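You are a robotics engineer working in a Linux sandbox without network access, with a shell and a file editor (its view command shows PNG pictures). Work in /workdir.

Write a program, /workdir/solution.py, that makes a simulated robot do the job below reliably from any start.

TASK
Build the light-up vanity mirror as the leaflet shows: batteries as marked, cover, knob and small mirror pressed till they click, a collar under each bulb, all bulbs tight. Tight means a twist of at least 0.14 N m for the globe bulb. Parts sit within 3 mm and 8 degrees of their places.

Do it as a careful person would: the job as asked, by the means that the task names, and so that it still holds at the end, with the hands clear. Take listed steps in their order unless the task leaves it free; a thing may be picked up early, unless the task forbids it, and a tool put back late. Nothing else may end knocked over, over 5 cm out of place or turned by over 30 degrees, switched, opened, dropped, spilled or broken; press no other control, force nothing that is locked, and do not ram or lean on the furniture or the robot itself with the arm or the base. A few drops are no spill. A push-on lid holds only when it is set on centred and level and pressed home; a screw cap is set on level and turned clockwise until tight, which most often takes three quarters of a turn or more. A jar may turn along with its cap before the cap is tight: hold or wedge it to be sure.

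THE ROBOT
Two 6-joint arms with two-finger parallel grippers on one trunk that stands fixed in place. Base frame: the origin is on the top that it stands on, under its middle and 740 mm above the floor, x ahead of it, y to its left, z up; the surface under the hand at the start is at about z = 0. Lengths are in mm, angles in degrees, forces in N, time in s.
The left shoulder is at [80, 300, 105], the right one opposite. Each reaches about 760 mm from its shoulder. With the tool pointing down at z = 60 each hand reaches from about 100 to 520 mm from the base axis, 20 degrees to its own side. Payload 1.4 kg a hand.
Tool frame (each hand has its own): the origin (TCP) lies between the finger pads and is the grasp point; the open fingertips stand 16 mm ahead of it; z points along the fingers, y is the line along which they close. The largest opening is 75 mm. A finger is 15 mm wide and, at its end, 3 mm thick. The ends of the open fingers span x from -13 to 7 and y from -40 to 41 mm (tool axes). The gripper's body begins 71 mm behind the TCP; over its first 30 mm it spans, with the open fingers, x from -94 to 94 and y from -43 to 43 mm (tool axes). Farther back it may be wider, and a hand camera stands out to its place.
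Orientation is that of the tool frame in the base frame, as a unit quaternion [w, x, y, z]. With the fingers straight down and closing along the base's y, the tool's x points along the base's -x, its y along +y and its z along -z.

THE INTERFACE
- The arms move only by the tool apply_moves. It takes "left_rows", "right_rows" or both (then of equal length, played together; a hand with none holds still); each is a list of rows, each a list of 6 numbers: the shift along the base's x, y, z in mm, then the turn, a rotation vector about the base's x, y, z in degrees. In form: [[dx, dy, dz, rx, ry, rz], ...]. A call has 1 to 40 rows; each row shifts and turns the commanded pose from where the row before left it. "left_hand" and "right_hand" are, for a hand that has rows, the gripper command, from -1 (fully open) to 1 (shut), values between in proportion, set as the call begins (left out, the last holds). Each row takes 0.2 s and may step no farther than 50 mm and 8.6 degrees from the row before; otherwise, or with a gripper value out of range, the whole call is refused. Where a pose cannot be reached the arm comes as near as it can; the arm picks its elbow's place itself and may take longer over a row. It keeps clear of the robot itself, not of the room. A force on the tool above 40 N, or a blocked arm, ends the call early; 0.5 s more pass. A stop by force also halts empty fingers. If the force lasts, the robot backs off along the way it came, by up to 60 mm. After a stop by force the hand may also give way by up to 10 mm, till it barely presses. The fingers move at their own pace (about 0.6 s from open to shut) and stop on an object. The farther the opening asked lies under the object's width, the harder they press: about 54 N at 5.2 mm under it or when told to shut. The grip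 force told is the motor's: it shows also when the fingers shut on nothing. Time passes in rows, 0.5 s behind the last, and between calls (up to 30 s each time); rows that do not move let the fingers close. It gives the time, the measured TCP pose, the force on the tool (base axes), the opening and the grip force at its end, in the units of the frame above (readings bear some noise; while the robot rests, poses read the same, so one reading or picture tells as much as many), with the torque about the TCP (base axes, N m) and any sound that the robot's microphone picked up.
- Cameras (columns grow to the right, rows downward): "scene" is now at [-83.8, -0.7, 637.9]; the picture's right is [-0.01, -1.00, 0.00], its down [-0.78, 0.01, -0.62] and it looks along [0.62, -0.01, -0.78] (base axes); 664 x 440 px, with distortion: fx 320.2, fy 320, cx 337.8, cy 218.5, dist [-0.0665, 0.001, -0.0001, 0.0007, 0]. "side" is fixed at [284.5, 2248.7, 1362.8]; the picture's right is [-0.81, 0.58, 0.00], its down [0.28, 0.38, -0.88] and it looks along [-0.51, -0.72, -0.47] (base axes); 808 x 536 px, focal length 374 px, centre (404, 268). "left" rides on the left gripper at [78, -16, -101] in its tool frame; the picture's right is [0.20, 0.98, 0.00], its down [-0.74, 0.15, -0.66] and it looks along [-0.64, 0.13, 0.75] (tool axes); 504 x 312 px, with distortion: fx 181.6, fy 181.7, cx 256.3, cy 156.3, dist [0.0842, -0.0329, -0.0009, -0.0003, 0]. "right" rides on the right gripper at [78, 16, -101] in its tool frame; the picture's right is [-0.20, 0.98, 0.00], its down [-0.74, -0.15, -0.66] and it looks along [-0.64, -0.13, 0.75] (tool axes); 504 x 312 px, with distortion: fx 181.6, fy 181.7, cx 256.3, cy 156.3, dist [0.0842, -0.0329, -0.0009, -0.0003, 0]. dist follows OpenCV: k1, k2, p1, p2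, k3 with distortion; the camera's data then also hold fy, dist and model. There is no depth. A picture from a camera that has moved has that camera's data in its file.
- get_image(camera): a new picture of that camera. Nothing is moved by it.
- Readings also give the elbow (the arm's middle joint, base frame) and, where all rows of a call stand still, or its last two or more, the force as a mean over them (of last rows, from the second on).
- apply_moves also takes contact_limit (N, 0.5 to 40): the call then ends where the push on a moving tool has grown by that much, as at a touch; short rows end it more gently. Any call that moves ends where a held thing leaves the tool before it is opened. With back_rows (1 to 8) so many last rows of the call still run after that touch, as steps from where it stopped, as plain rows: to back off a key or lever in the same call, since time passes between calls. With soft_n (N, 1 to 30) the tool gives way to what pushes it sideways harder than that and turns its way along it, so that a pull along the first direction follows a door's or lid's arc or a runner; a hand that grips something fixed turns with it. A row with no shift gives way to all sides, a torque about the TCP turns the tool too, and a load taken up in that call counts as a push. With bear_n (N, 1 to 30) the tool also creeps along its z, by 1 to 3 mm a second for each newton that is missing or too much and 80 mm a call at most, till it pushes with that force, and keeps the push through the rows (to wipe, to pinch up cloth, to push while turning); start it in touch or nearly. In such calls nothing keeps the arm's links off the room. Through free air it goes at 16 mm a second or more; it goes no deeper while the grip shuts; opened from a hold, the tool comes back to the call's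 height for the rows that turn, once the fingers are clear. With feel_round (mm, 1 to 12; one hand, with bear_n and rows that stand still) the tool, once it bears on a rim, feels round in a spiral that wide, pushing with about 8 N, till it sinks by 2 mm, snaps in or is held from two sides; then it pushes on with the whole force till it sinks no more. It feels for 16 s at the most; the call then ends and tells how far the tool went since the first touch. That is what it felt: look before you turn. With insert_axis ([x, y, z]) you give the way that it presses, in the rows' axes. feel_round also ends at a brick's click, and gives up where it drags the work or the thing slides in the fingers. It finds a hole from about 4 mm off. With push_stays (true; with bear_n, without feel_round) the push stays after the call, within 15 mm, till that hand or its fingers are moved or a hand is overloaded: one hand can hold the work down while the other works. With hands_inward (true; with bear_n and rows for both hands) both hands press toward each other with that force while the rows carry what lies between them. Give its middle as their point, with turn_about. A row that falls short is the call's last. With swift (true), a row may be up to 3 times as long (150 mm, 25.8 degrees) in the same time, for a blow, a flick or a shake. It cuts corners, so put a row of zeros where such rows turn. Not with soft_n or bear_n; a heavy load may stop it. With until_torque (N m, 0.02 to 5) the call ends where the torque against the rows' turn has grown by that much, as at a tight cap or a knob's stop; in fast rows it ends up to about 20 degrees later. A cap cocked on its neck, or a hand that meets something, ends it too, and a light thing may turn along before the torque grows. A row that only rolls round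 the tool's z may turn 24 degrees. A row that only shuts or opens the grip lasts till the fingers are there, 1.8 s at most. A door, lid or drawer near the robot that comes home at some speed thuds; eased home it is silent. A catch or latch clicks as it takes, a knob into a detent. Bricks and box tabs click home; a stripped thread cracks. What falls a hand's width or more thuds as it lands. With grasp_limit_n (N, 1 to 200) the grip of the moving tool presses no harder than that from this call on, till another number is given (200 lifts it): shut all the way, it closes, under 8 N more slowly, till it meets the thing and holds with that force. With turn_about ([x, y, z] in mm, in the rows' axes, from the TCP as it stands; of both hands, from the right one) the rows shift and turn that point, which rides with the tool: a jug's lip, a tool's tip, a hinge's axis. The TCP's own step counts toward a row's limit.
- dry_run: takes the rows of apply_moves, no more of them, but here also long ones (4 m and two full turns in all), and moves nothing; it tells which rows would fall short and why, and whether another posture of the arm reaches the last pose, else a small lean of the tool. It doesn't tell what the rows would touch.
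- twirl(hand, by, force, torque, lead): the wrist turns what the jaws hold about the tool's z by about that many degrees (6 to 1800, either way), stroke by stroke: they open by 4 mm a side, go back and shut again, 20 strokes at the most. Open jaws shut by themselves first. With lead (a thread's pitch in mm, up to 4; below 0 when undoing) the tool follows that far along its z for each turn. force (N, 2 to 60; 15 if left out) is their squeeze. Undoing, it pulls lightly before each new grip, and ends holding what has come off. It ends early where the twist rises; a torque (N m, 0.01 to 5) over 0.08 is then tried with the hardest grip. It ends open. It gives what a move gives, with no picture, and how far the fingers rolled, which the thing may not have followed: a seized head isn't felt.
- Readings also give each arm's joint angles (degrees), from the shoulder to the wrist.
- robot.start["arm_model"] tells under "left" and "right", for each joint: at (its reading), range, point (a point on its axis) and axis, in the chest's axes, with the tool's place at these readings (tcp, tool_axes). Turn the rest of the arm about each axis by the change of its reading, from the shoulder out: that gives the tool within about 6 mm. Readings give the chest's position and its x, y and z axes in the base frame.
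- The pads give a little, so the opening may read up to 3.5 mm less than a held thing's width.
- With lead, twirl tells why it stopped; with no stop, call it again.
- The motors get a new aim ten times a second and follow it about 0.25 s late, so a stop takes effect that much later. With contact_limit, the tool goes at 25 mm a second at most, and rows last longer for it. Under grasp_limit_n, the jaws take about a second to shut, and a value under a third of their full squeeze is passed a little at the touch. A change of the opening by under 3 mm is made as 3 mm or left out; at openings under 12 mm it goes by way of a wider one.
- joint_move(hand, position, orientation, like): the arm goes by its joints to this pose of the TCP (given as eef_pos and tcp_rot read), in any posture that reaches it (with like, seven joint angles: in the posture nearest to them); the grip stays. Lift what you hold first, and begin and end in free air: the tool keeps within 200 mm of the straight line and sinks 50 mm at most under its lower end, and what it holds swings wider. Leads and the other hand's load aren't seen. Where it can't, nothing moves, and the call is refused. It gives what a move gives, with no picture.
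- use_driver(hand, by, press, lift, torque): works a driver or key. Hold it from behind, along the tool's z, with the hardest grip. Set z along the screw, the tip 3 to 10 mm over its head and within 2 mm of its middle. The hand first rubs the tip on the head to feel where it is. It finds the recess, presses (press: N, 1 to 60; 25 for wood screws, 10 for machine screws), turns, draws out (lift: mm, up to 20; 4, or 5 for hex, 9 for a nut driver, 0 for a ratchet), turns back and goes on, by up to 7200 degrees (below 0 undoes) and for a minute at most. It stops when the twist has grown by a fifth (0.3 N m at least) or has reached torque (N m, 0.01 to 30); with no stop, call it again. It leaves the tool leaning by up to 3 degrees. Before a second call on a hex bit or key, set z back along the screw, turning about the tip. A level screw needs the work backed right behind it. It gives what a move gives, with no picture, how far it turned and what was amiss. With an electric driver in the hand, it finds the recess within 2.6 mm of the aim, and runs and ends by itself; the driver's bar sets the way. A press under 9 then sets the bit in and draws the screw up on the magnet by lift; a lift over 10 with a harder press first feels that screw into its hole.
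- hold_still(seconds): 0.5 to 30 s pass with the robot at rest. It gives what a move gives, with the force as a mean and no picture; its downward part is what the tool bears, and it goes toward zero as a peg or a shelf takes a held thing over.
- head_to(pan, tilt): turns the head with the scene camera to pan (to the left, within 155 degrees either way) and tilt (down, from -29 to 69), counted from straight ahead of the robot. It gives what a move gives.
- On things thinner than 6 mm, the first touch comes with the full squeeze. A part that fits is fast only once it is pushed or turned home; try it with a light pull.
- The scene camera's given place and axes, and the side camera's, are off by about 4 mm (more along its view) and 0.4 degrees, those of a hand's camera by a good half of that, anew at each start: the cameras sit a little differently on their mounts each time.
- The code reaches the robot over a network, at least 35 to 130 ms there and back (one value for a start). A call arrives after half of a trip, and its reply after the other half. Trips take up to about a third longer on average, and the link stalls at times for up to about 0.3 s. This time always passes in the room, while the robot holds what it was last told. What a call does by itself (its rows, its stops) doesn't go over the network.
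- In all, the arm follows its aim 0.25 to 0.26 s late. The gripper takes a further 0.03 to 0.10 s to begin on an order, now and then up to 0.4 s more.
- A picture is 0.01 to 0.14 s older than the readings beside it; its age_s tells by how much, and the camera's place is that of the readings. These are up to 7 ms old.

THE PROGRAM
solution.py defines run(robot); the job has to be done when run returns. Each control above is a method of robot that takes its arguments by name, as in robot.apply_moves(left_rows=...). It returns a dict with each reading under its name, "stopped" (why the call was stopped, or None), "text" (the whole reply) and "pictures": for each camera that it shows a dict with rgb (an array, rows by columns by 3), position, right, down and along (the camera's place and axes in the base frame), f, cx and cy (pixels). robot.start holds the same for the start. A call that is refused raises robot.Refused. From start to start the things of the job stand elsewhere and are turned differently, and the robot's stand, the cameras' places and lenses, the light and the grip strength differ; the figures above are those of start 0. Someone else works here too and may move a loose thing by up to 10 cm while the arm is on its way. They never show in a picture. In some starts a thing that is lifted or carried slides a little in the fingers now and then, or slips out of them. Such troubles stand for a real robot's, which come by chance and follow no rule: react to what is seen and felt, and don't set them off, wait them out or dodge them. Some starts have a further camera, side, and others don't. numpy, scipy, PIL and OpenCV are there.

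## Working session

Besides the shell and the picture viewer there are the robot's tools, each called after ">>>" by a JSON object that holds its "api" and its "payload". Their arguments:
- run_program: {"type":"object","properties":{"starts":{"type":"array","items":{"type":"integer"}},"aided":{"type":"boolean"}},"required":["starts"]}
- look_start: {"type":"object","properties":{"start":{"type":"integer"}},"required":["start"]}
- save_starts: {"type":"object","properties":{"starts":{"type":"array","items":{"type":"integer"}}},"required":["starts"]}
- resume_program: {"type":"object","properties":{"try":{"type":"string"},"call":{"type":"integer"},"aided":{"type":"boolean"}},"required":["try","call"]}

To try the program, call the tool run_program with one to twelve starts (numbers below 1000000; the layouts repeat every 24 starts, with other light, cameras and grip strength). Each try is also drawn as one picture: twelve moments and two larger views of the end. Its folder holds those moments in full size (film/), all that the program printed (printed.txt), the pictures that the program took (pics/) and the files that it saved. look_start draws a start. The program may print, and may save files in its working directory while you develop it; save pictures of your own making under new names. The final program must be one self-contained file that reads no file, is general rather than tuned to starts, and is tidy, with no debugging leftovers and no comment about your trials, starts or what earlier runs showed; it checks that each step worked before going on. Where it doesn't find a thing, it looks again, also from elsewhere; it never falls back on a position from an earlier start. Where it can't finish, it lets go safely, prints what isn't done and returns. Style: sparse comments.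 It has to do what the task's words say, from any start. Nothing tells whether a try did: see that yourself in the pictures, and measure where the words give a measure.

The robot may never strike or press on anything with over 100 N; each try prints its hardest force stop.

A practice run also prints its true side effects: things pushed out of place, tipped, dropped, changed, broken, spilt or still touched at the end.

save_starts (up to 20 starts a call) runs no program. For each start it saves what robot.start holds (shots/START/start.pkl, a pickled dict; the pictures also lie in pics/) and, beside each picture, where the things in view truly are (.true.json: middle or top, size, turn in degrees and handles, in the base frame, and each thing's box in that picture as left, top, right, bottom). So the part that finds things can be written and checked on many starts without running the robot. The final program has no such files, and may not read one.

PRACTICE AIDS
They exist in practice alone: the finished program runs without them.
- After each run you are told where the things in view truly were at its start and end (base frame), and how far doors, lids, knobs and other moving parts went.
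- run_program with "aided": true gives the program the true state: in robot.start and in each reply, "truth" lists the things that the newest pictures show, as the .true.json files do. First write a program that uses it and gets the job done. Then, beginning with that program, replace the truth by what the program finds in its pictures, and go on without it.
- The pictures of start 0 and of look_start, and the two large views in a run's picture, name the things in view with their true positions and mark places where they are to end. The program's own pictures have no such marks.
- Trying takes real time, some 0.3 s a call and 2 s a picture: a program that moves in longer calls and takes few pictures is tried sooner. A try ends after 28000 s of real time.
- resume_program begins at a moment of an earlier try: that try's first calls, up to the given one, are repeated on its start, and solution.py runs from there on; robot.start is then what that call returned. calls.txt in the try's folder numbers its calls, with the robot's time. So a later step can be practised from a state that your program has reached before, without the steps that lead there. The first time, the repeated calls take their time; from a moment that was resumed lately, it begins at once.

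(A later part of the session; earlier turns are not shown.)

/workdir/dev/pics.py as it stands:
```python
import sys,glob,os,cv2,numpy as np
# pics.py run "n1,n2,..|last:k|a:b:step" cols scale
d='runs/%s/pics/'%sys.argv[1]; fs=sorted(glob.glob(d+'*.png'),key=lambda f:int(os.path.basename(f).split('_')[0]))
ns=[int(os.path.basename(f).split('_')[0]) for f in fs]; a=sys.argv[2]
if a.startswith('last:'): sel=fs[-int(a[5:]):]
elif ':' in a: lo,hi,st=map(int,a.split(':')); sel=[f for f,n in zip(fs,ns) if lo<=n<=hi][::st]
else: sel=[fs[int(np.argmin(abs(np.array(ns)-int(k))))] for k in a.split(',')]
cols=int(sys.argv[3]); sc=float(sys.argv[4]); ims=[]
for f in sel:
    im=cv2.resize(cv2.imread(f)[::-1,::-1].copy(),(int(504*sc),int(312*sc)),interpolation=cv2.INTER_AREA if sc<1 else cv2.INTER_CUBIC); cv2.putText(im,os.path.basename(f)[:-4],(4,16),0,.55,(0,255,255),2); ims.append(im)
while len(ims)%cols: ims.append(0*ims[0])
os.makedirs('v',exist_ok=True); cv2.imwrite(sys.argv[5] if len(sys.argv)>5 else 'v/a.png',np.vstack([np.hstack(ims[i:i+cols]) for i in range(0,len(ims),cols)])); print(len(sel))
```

View /workdir/v/a.png

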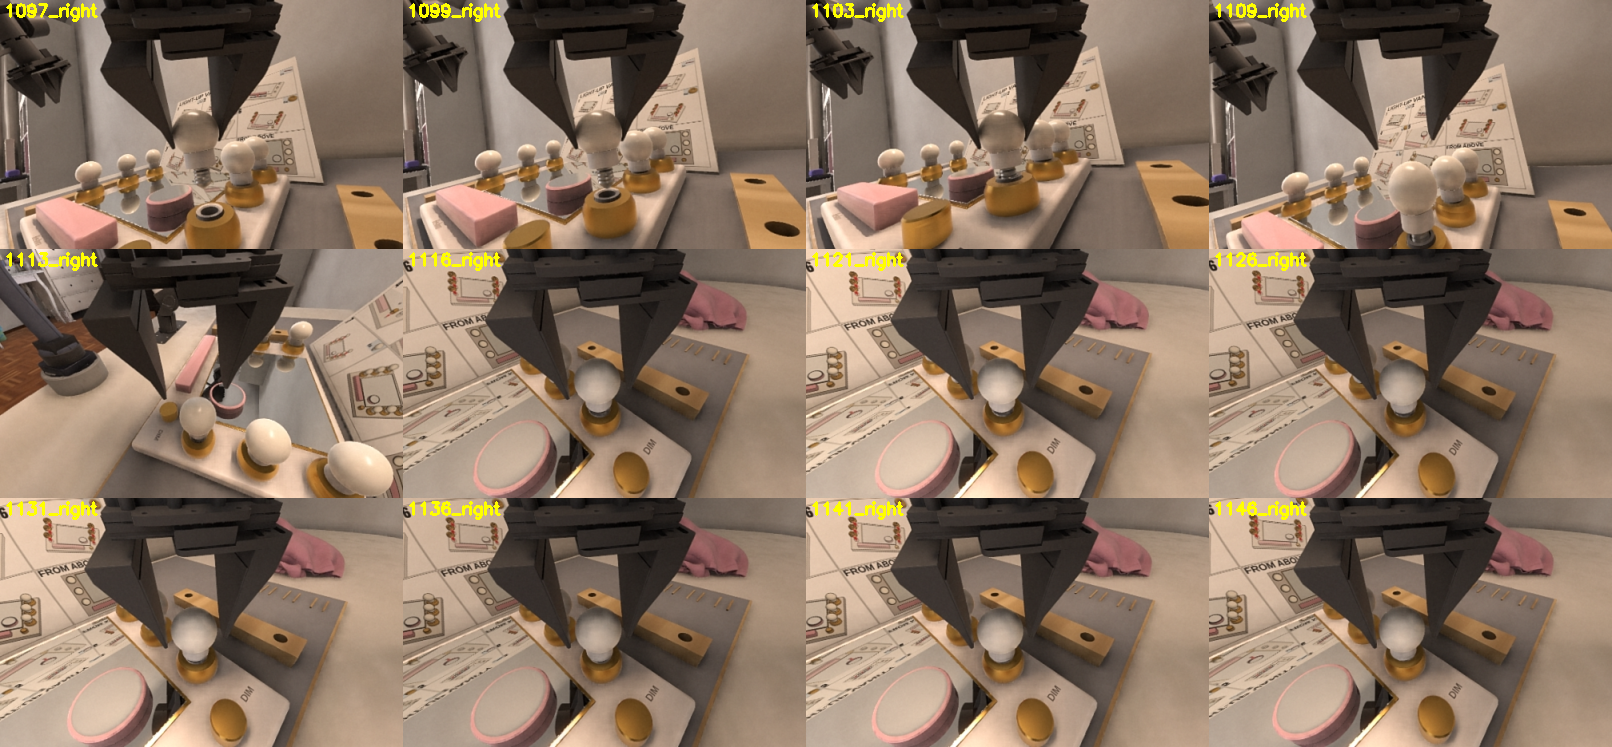

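View /workdir/v/b.png

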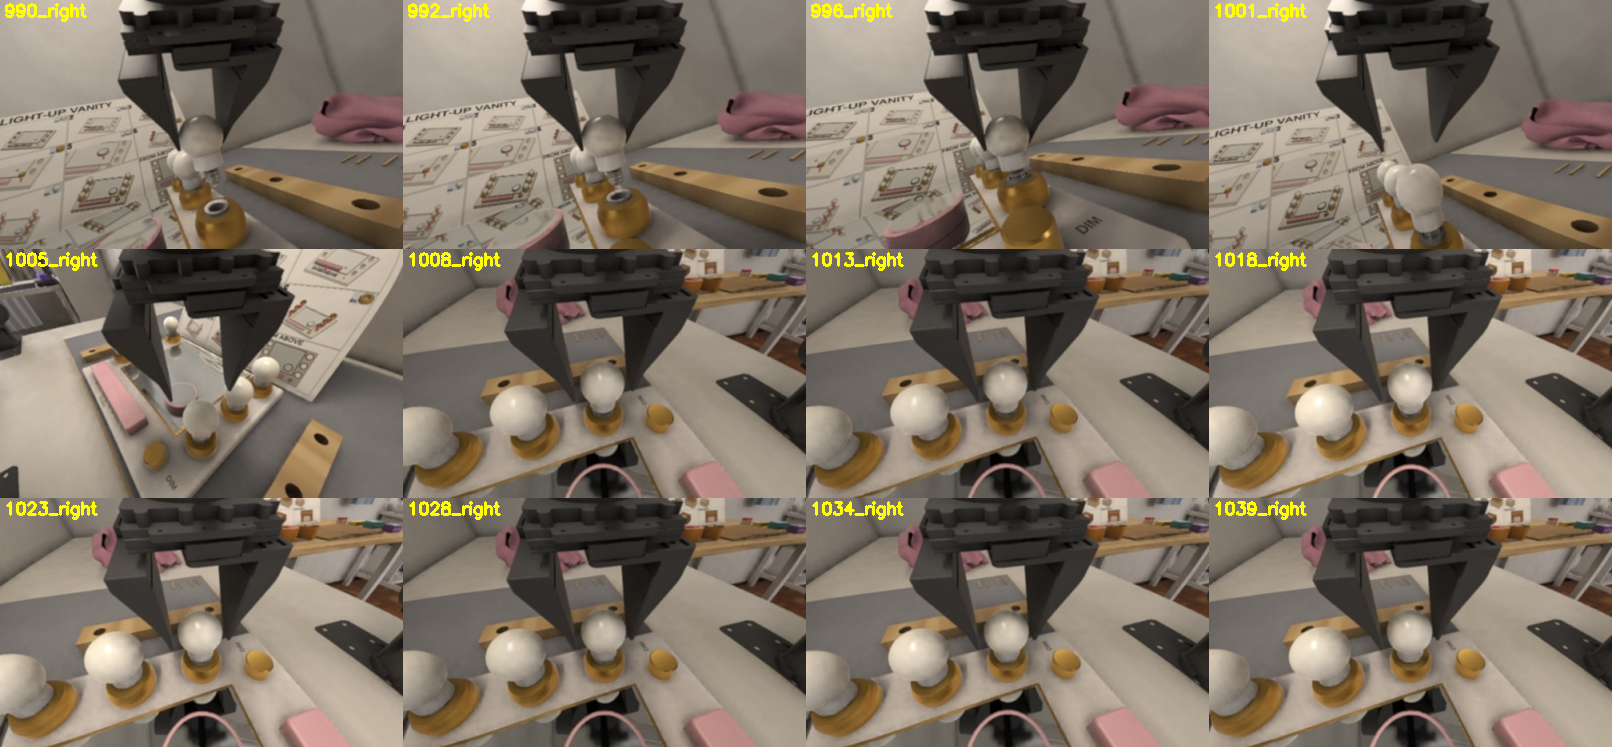

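```bash
cd /workdir && ls runs/041_start85/pics | grep png | sort -n | tr '\n' ' ' | tail -c 1900; echo; cat runs/041_start85/printed.txt; cat runs/041_start89/printed.txt; cat runs/041_start81/printed.txt
```

```text
ight.png 368_right.png 373_right.png 377_right.png 379_right.png 384_right.png 387_right.png 389_right.png 394_right.png 399_right.png 403_right.png 405_right.png 411_right.png 413_right.png 415_right.png 437_right.png 442_right.png 447_left.png 449_left.png 454_left.png 456_left.png 458_left.png 469_left.png 474_left.png 478_left.png 480_left.png 485_left.png 488_left.png 498_right.png 500_right.png 505_right.png 507_right.png 509_right.png 520_right.png 525_right.png 529_right.png 531_right.png 536_right.png 538_right.png 541_right.png 550_right.png 555_right.png 559_right.png 562_right.png 568_right.png 573_right.png 578_right.png 583_right.png 589_right.png 594_right.png 612_right.png 614_right.png 619_right.png 621_right.png 623_right.png 628_right.png 633_right.png 637_right.png 641_right.png 646_right.png 651_right.png 656_right.png 662_right.png 667_right.png 672_right.png 691_left.png 693_left.png 698_left.png 700_left.png 702_left.png 707_left.png 712_left.png 717_right.png 721_right.png 726_right.png 731_right.png 736_right.png 742_right.png 747_right.png 752_right.png 770_right.png 772_right.png 777_right.png 779_right.png 788_right.png 790_right.png 795_right.png 797_right.png 799_right.png 803_right.png 808_right.png 813_right.png 816_right.png 821_right.png 826_right.png 831_right.png 836_right.png 842_right.png 847_right.png 864_right.png 866_right.png 872_right.png 874_right.png 883_right.png 885_right.png 890_right.png 892_right.png 894_right.png 899_right.png 904_right.png 908_right.png 911_right.png 917_right.png 922_right.png 927_right.png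 932_right.png 937_right.png 942_right.png 961_left.png 963_left.png 968_left.png 970_left.png 980_right.png 982_right.png 987_right.png 990_right.png 992_right.png 996_right.png 1001_right.png 1005_right.png 1008_right.png 1013_right.png 1018_right.png 1023_right.png 1028_right.png 1034_right.png 1039_right.png 
trying again: out of reach
the mirror is built
trying again: out of reach
trying again: the cover is not home
trying again: the collar lies otherwise
the mirror is built
trying again: out of reach
trying again: the bulb lies otherwise
trying again: no hold on the bulb
trying again: the bulb lies otherwise
the mirror is built
```

View /workdir/runs/041_start85/film.png

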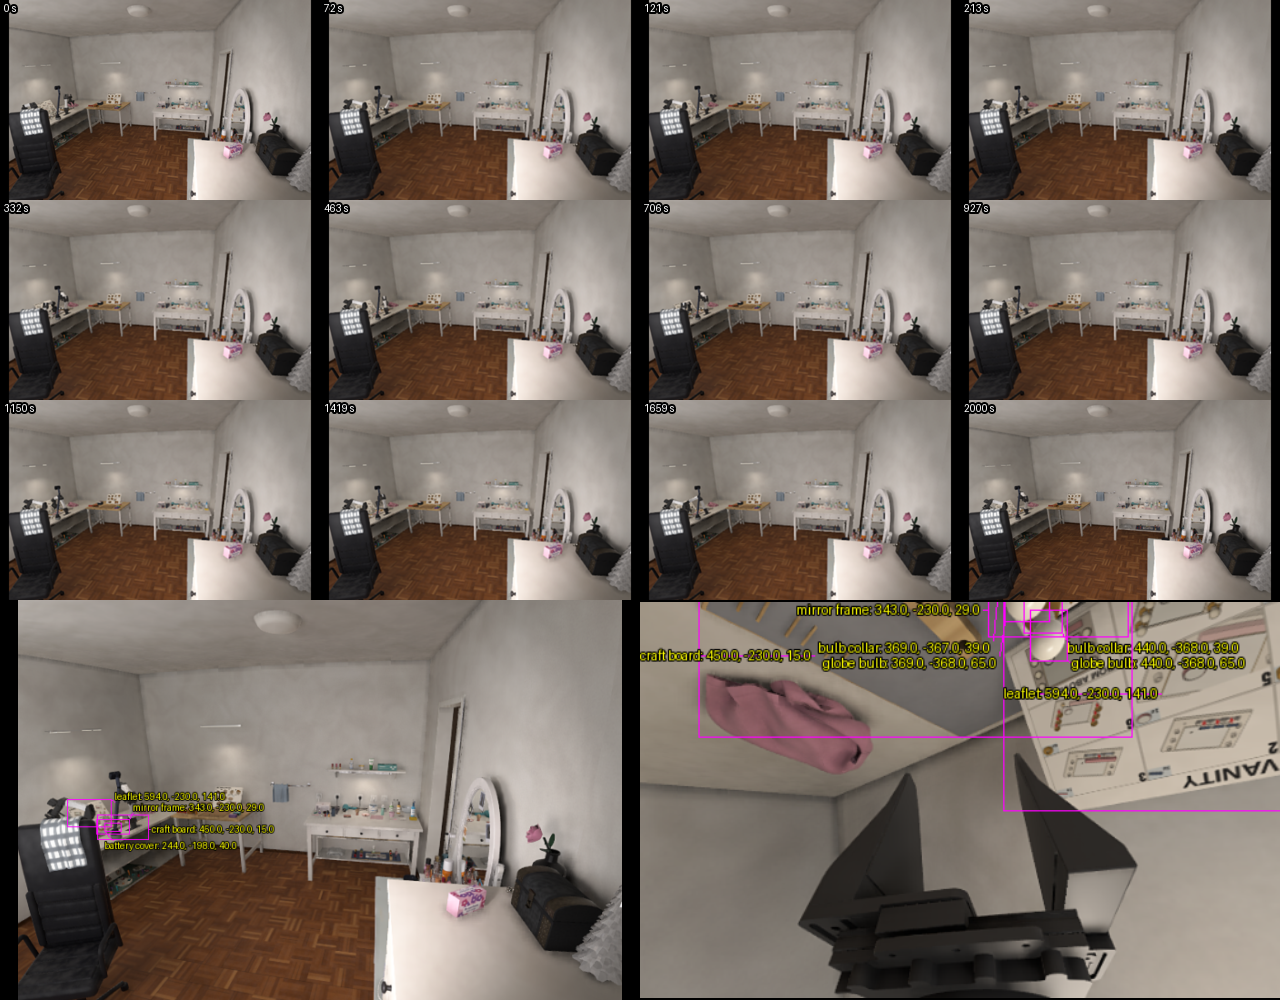

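```bash
cd /workdir && python dev/pics.py 041_start85 562,594,641,672,721,752,779,788,874,883,970,980 4 0.8 v/a.png; grep -n "def screw" -A75 src/*.py | cut -d- -f3- | head -130
```

```text
12
src/h_hands.py:343:    def screw(self, part):
        """Turn the bulb in until the pinching pads slip at a twist well over the one asked."""
        (merit, G), arm = max(((self.sweep_plan(arm, part), arm) for arm in self.arms), key=lambda o: o[0][0])
        if G is None:
            raise Trouble('no room to turn the bulb')
        poses = lambda count=len(G): self.frame() @ part.sitting() @ G[(len(G) - count) // 2:][:count]
        self.park(self.other(arm))
        arm.resync()
        self.grip(arm, 54)
        self.hover(arm, part.sitting() @ G[0], 50)
        self.go(arm, inv(arm.fix) @ poses()[0], 8)
        idle, force, firm = np.clip(self.stroke(arm, poses()), 0, .08), 19, 0
        while firm < 2 and part.turned < 1.6 * THREAD:
            count = min(len(G), max(8, (THREAD - part.turned) // 5 + 1))
            if count > 8:
                self.sight(arm, False)
            back = norm((inv(arm.fix) @ poses() - arm.tool())[:, :3, :3], axis=(1, 2)).argmin()
            self.stroke(arm, poses()[(len(G) - count) // 2:back + 1][::-1])
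            self.grip(arm, 0, force)
            if abs(arm.opening - part.width) > 4:
                raise Trouble('no hold on the bulb')
            part.turned += 5 * (count - 1)
            twist = self.stroke(arm, poses(count)) - idle
            firm = firm + 1 if twist > 1.3 * TIGHT and part.turned > THREAD else 0
            if not firm and part.turned > 1.15 * THREAD:
                force = min(30, 1.1 * force)
            self.grip(arm, 52)
        self.rise(arm, 50, step=8)
        return firm == 2
```

View /workdir/v/a.png

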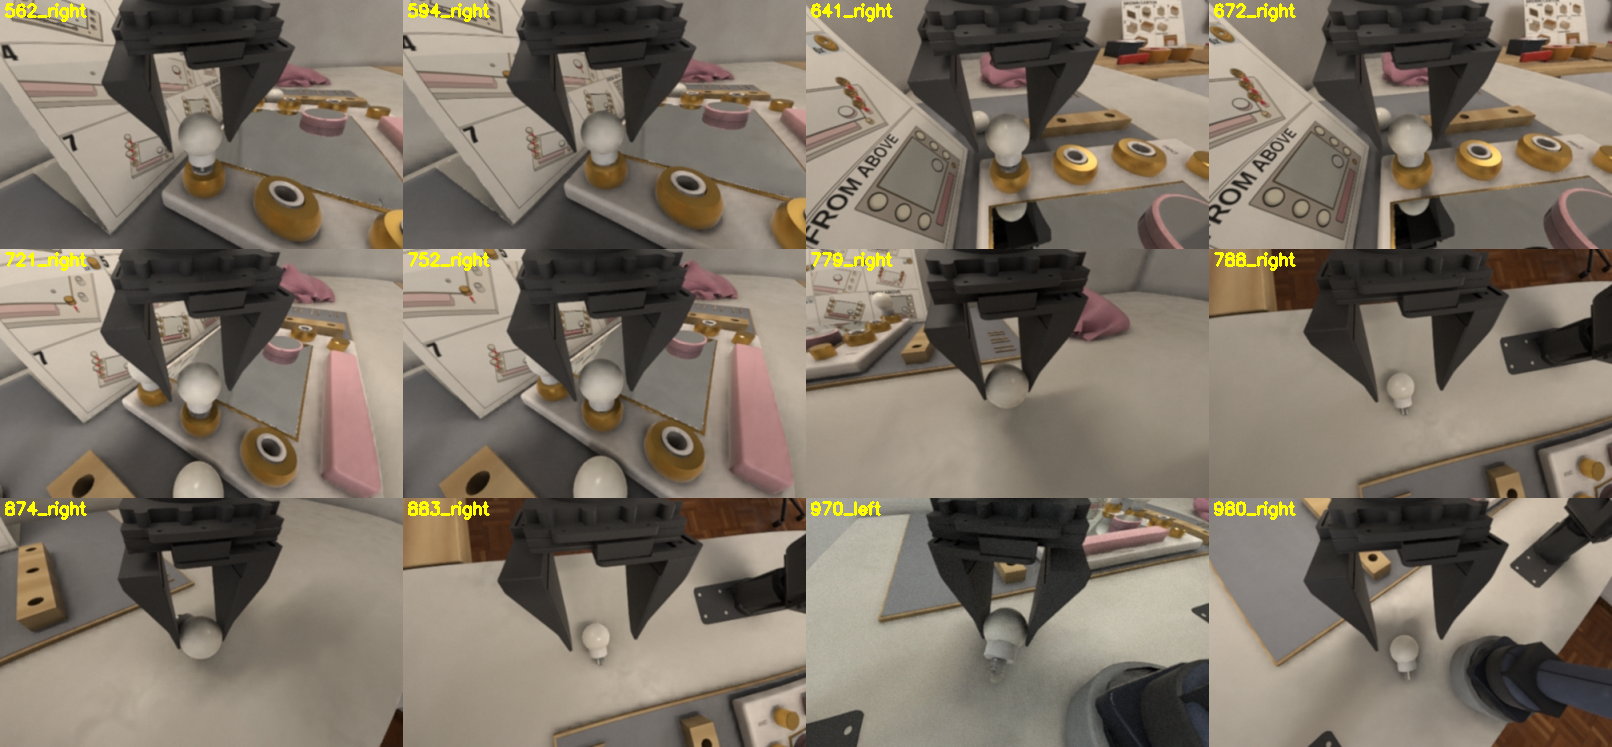

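```bash
cd /workdir && python dev/pics.py 041_start85 904,908,911,922,932,942 3 1 v/a.png; python dev/pics.py 041_start89 160:300:2 6 0.55 v/b.png; grep -n "" runs/041_start89/calls.txt | sed -n 1,3p
```

```text
6
12
1:1 1.6 s apply_moves
2:2 4.0 s apply_moves
3:3 5.5 s apply_moves
```

View /workdir/v/a.png

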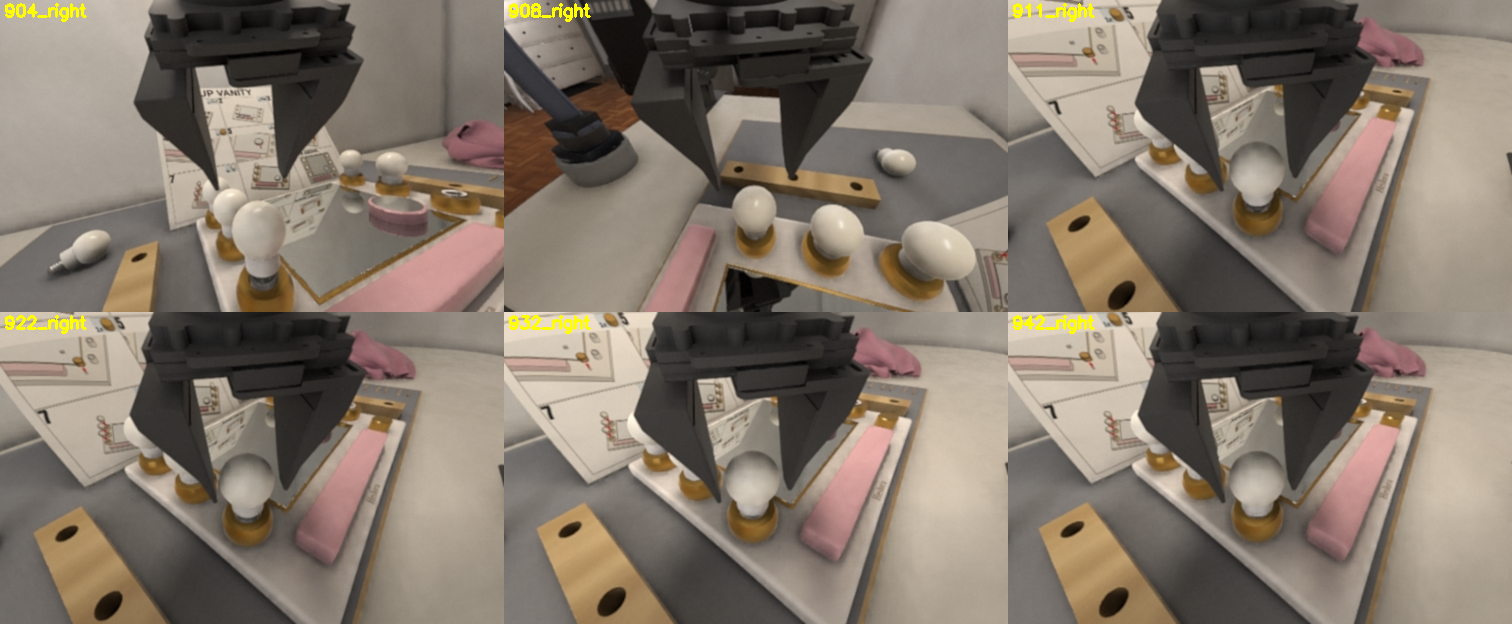

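>>> {"api": "run_program", "payload": {"starts": [90,95,74,77]}}

```text
start 90: the program ran to its end; ended at 2494 s after 1251 calls; force stops 0; side effects: none; picture: runs/042_start90/film.png
truly, at the start (base frame, mm): bulb collar middle [329.0, 67.0, 14.0], turned -13.0 degrees; bulb collar middle [505.0, 163.0, 17.0], turned -82.0 degrees; globe bulb middle [58.0, 911.0, 17.0], turned -14.0 degrees; globe bulb middle [468.0, 253.0, 25.0], turned -82.0 degrees; globe bulb middle [369.0, 280.0, 44.0], turned -101.0 degrees; globe bulb middle [388.0, 195.0, 25.0], turned -107.0 degrees; battery middle [323.0, 210.0, 15.0], turned 88.0 degrees; battery middle [327.0, 144.0, 15.0], turned -6.0 degrees; battery cover middle [389.0, 928.0, 18.0], turned -177.0 degrees; magnifying mirror middle [434.0, 78.0, 15.0], turned -46.0 degrees; pink pyjama shorts middle [326.0, -84.0, 34.0], its own corners (two of the hem, then the upper outer ends) [[336.0, -38.0, 1.0], [207.0, -47.0, 1.0], [208.0, -151.0, 5.0], [356.0, -177.0, 2.0]], the middle of its top edge [250.0, -104.0, 1.0], 18% lying open; craft board middle [400.0, 520.0, 15.0], turned -90.0 degrees; mirror frame middle [295.0, 520.0, 29.0], turned -90.0 degrees; leaflet middle [544.0, 520.0, 141.0], turned -90.0 degrees
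truly, at the end (base frame, mm): bulb collar middle [249.0, 382.0, 39.0], turned 152.0 degrees; bulb collar middle [391.0, 383.0, 39.0], turned -5.0 degrees; bulb collar middle [320.0, 382.0, 39.0], turned -22.0 degrees; globe bulb middle [320.0, 382.0, 65.0], turned -177.0 degrees; globe bulb middle [249.0, 382.0, 65.0], turned -75.0 degrees; globe bulb middle [391.0, 382.0, 65.0], turned -107.0 degrees; battery cover middle [194.0, 552.0, 40.0], turned -90.0 degrees; dimmer knob middle [194.0, 405.0, 39.0], turned 129.0 degrees; magnifying mirror middle [272.0, 458.0, 40.0], turned -109.0 degrees; mirror frame middle [294.0, 520.0, 29.0], turned -90.0 degrees; craft board middle [400.0, 520.0, 15.0], turned -90.0 degrees; leaflet middle [543.0, 520.0, 141.0], turned -90.0 degrees; pink pyjama shorts middle [326.0, -84.0, 34.0], its own corners (two of the hem, then the upper outer ends) [[336.0, -38.0, 1.0], [207.0, -47.0, 1.0], [208.0, -151.0, 5.0], [356.0, -177.0, 2.0]], the middle of its top edge [250.0, -104.0, 1.0], 18% lying open
trying again: no cover could be taken
trying again: no cover could be taken
trying again: no cover could be taken
trying again: no small mirror was in sight
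trying again: no collar could be taken
trying again: no collar could be taken
trying again: no collar could be taken
trying again: no bulb could be taken
the mirror is built

start 95: the program ran to its end; ended at 4754 s after 2143 calls; force stops 0; side effects: none; picture: runs/042_start95/film.png
truly, at the start (base frame, mm): bulb collar middle [461.0, 849.0, 17.0], turned -84.0 degrees; bulb collar middle [493.0, 253.0, 17.0], turned -11.0 degrees; globe bulb middle [132.0, 876.0, 17.0], turned -73.0 degrees; globe bulb middle [472.0, 788.0, 25.0], turned 50.0 degrees; globe bulb middle [492.0, 193.0, 25.0], turned 89.0 degrees; globe bulb middle [425.0, 170.0, 25.0], turned -166.0 degrees; globe bulb middle [408.0, 252.0, 25.0], turned 73.0 degrees; battery cover middle [250.0, 926.0, 18.0], turned -89.0 degrees; magnifying mirror middle [424.0, 88.0, 15.0], turned -70.0 degrees; pink pyjama shorts middle [326.0, -84.0, 34.0], its own corners (two of the hem, then the upper outer ends) [[336.0, -38.0, 1.0], [207.0, -47.0, 1.0], [208.0, -151.0, 5.0], [356.0, -177.0, 2.0]], the middle of its top edge [250.0, -104.0, 1.0], 18% lying open; craft board middle [400.0, 520.0, 15.0], turned -90.0 degrees; leaflet middle [544.0, 520.0, 141.0], turned -90.0 degrees; mirror frame middle [295.0, 520.0, 29.0], turned -90.0 degrees
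truly, at the end (base frame, mm): bulb collar middle [320.0, 384.0, 39.0], turned 114.0 degrees; bulb collar middle [249.0, 382.0, 39.0], turned -102.0 degrees; bulb collar middle [390.0, 385.0, 39.0], turned -96.0 degrees; globe bulb middle [320.0, 383.0, 65.0], turned -96.0 degrees; globe bulb middle [249.0, 382.0, 65.0], turned 59.0 degrees; globe bulb middle [391.0, 385.0, 65.0], turned -124.0 degrees; battery cover middle [190.0, 550.0, 40.0], turned -88.0 degrees; dimmer knob middle [193.0, 403.0, 39.0], turned 50.0 degrees; magnifying mirror middle [270.0, 458.0, 40.0], turned -47.0 degrees; mirror frame middle [290.0, 521.0, 29.0], turned -89.0 degrees; craft board middle [399.0, 520.0, 15.0], turned -90.0 degrees; leaflet middle [545.0, 521.0, 141.0], turned -90.0 degrees; pink pyjama shorts middle [326.0, -84.0, 34.0], its own corners (two of the hem, then the upper outer ends) [[336.0, -38.0, 1.0], [207.0, -47.0, 1.0], [208.0, -151.0, 5.0], [356.0, -177.0, 2.0]], the middle of its top edge [250.0, -104.0, 1.0], 18% lying open
g left the tool; the commanded pose is now the measured one
trying again: the left arm was stopped: stopped in row 9 (left hand): the held thing left the tool; the commanded pose is now the measured one
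trying again: the left arm was stopped: stopped in row 9 (left hand): the held thing left the tool; the commanded pose is now the measured one
trying again: the left arm was stopped: stopped in row 9 (left hand): the held thing left the tool; the commanded pose is now the measured one
trying again: the left arm was stopped: stopped in row 9 (left hand): the held thing left the tool; the commanded pose is now the measured one
trying again: the left arm was stopped: stopped in row 9 (left hand): the held thing left the tool; the commanded pose is now the measured one
trying again: the left arm was stopped: stopped in row 9 (left hand): the held thing left the tool; the commanded pose is now the measured one
trying again: the left arm was stopped: stopped in row 9 (left hand): the held thing left the tool; the commanded pose is now the measured one
trying again: the left arm was stopped: stopped in row 9 (left hand): the held thing left the tool; the commanded pose is now the measured one
trying again: the bulb is not home
trying again: the left arm was stopped: stopped in row 9 (left hand): the held thing left the tool; the commanded pose is now the measured one
trying again: the left arm was stopped: stopped in row 9 (left hand): the held thing left the tool; the commanded pose is now the measured one
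trying again: the bulb lies otherwise
trying again: the bulb lies otherwise
trying again: the bulb lies otherwise
trying again: no bulb could be taken
trying again: no bulb could be taken
trying again: no bulb could be taken
trying again: no bulb could be taken
trying again: no bulb could be taken
trying again: no bulb could be taken
trying again: the bulb lies otherwise
trying again: no bulb could be taken
trying again: no bulb could be taken
trying again: the bulb lies otherwise
trying again: no bulb could be taken
trying again: no bulb was in sight
trying again: no bulb was in sight
trying again: no bulb was in sight
trying again: no bulb was in sight
trying again: the bulb lies otherwise
trying again: no hold on the bulb
trying again: no bulb was in sight
trying again: no bulb could be taken
trying again: no bulb could be taken
trying again: no bulb could be taken
trying again: no bulb could be taken
trying again: no bulb could be taken
the mirror is built

start 74: the program ran to its end; ended at 2026 s after 1030 calls; force stops 0; side effects: none; picture: runs/042_start74/film.png
truly, at the start (base frame, mm): bulb collar middle [453.0, 72.0, 17.0], turned 171.0 degrees; bulb collar middle [250.0, -548.0, 17.0], turned -90.0 degrees; bulb collar middle [527.0, -573.0, 17.0], turned -156.0 degrees; globe bulb middle [385.0, 97.0, 25.0], turned 37.0 degrees; globe bulb middle [481.0, 156.0, 25.0], turned 47.0 degrees; globe bulb middle [303.0, -423.0, 25.0], turned 12.0 degrees; globe bulb middle [452.0, -544.0, 25.0], turned -14.0 degrees; globe bulb middle [436.0, -426.0, 32.0], turned -59.0 degrees; battery middle [337.0, -715.0, 7.0], turned 178.0 degrees; battery middle [281.0, -623.0, 15.0], turned -90.0 degrees; battery middle [327.0, -623.0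, 15.0], turned -90.0 degrees; battery cover middle [335.0, 163.0, 18.0], turned 0.0 degrees; dimmer knob middle [270.0, -683.0, 12.0], turned 156.0 degrees; magnifying mirror middle [462.0, -685.0, 12.0], turned 22.0 degrees; pink pyjama shorts middle [376.0, -834.0, 34.0], its own corners (two of the hem, then the upper outer ends) [[386.0, -788.0, 1.0], [257.0, -797.0, 1.0], [258.0, -901.0, 5.0], [406.0, -927.0, 2.0]], the middle of its top edge [300.0, -854.0, 1.0], 18% lying open; mirror frame middle [345.0, -230.0, 29.0], turned -90.0 degrees
truly, at the end (base frame, mm): bulb collar middle [300.0, -367.0, 39.0], turned 81.0 degrees; bulb collar middle [371.0, -92.0, 39.0], turned -42.0 degrees; bulb collar middle [299.0, -92.0, 39.0], turned -175.0 degrees; bulb collar middle [441.0, -367.0, 39.0], turned 60.0 degrees; bulb collar middle [441.0, -92.0, 39.0], turned 179.0 degrees; bulb collar middle [370.0, -367.0, 39.0], turned -61.0 degrees; globe bulb middle [371.0, -92.0, 65.0], turned 75.0 degrees; globe bulb middle [300.0, -92.0, 65.0], turned 115.0 degrees; globe bulb middle [442.0, -368.0, 65.0], turned -118.0 degrees; globe bulb middle [371.0, -368.0, 65.0], turned -134.0 degrees; globe bulb middle [442.0, -92.0, 65.0], turned 169.0 degrees; battery cover middle [245.0, -198.0, 40.0], turned -89.0 degrees; dimmer knob middle [245.0, -345.0, 39.0], turned -80.0 degrees; magnifying mirror middle [323.0, -292.0, 40.0], turned 144.0 degrees; mirror frame middle [345.0, -230.0, 29.0], turned -90.0 degrees; craft board middle [450.0, -230.0, 15.0], turned -90.0 degrees
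trying again: out of reach
the mirror is built

start 77: the program ran to its end; ended at 1882 s after 956 calls; force stops 0; side effects: none; picture: runs/042_start77/film.png
truly, at the start (base frame, mm): bulb collar middle [335.0, 338.0, 17.0], turned -90.0 degrees; bulb collar middle [420.0, 338.0, 17.0], turned -90.0 degrees; bulb collar middle [315.0, -282.0, 17.0], turned -108.0 degrees; bulb collar middle [420.0, -298.0, 17.0], turned -90.0 degrees; globe bulb middle [508.0, 319.0, 25.0], turned 57.0 degrees; globe bulb middle [417.0, 216.0, 32.0], turned -150.0 degrees; globe bulb middle [342.0, -175.0, 25.0], turned 177.0 degrees; globe bulb middle [488.0, -252.0, 25.0], turned 149.0 degrees; globe bulb middle [546.0, -388.0, 25.0], turned -91.0 degrees; battery middle [385.0, -471.0, 7.0], turned -174.0 degrees; battery middle [281.0, -373.0, 15.0], turned -90.0 degrees; battery middle [327.0, -373.0, 15.0], turned -90.0 degrees; battery cover middle [368.0, 436.0, 18.0], turned -154.0 degrees; magnifying mirror middle [403.0, -393.0, 15.0], turned 10.0 degrees; mirror frame middle [345.0, 20.0, 29.0], turned -90.0 degrees; craft board middle [450.0, 20.0, 15.0], turned -90.0 degrees
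truly, at the end (base frame, mm): bulb collar middle [371.0, 157.0, 39.0], turned 101.0 degrees; bulb collar middle [442.0, 158.0, 39.0], turned 153.0 degrees; bulb collar middle [300.0, 158.0, 39.0], turned -149.0 degrees; bulb collar middle [442.0, -118.0, 39.0], turned -1.0 degrees; globe bulb middle [442.0, 158.0, 65.0], turned 165.0 degrees; globe bulb middle [300.0, 158.0, 65.0], turned 135.0 degrees; globe bulb middle [371.0, 158.0, 65.0], turned -110.0 degrees; globe bulb middle [371.0, -118.0, 65.0], turned -133.0 degrees; globe bulb middle [442.0, -118.0, 65.0], turned -104.0 degrees; battery cover middle [245.0, 52.0, 40.0], turned 89.0 degrees; pink pyjama shorts middle [376.0, -583.0, 33.0], its own corners (two of the hem, then the upper outer ends) [[386.0, -538.0, 1.0], [257.0, -547.0, 1.0], [258.0, -651.0, 6.0], [406.0, -677.0, 2.0]], the middle of its top edge [300.0, -604.0, 1.0], 18% lying open
the mirror is built
```

```bash
cd /workdir; cut -c1-110 runs/042_start95/printed.txt | uniq -c; grep -n -i "stop\|left the" runs/042_start95/calls.txt | head -40; sed -n 1,5p runs/042_start95/calls.txt
```

```text
      1 trying again: out of reach
      4 trying again: no collar could be taken
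      1 trying again: out of reach
      4 trying again: the left arm was stopped: stopped in row 9 (left hand): the held thing left the tool; the comman
      1 trying again: the bulb is not home
     10 trying again: the left arm was stopped: stopped in row 9 (left hand): the held thing left the tool; the comman
      1 trying again: the bulb is not home
      2 trying again: the left arm was stopped: stopped in row 9 (left hand): the held thing left the tool; the comman
      3 trying again: the bulb lies otherwise
      6 trying again: no bulb could be taken
      1 trying again: the bulb lies otherwise
      2 trying again: no bulb could be taken
      1 trying again: the bulb lies otherwise
      1 trying again: no bulb could be taken
      4 trying again: no bulb was in sight
      1 trying again: the bulb lies otherwise
      1 trying again: no hold on the bulb
      1 trying again: no bulb was in sight
      5 trying again: no bulb could be taken
      1 the mirror is built
1 1.7 s apply_moves
2 3.9 s apply_moves
3 5.5 s apply_moves
4 7.7 s apply_moves
5 13.9 s apply_moves
```

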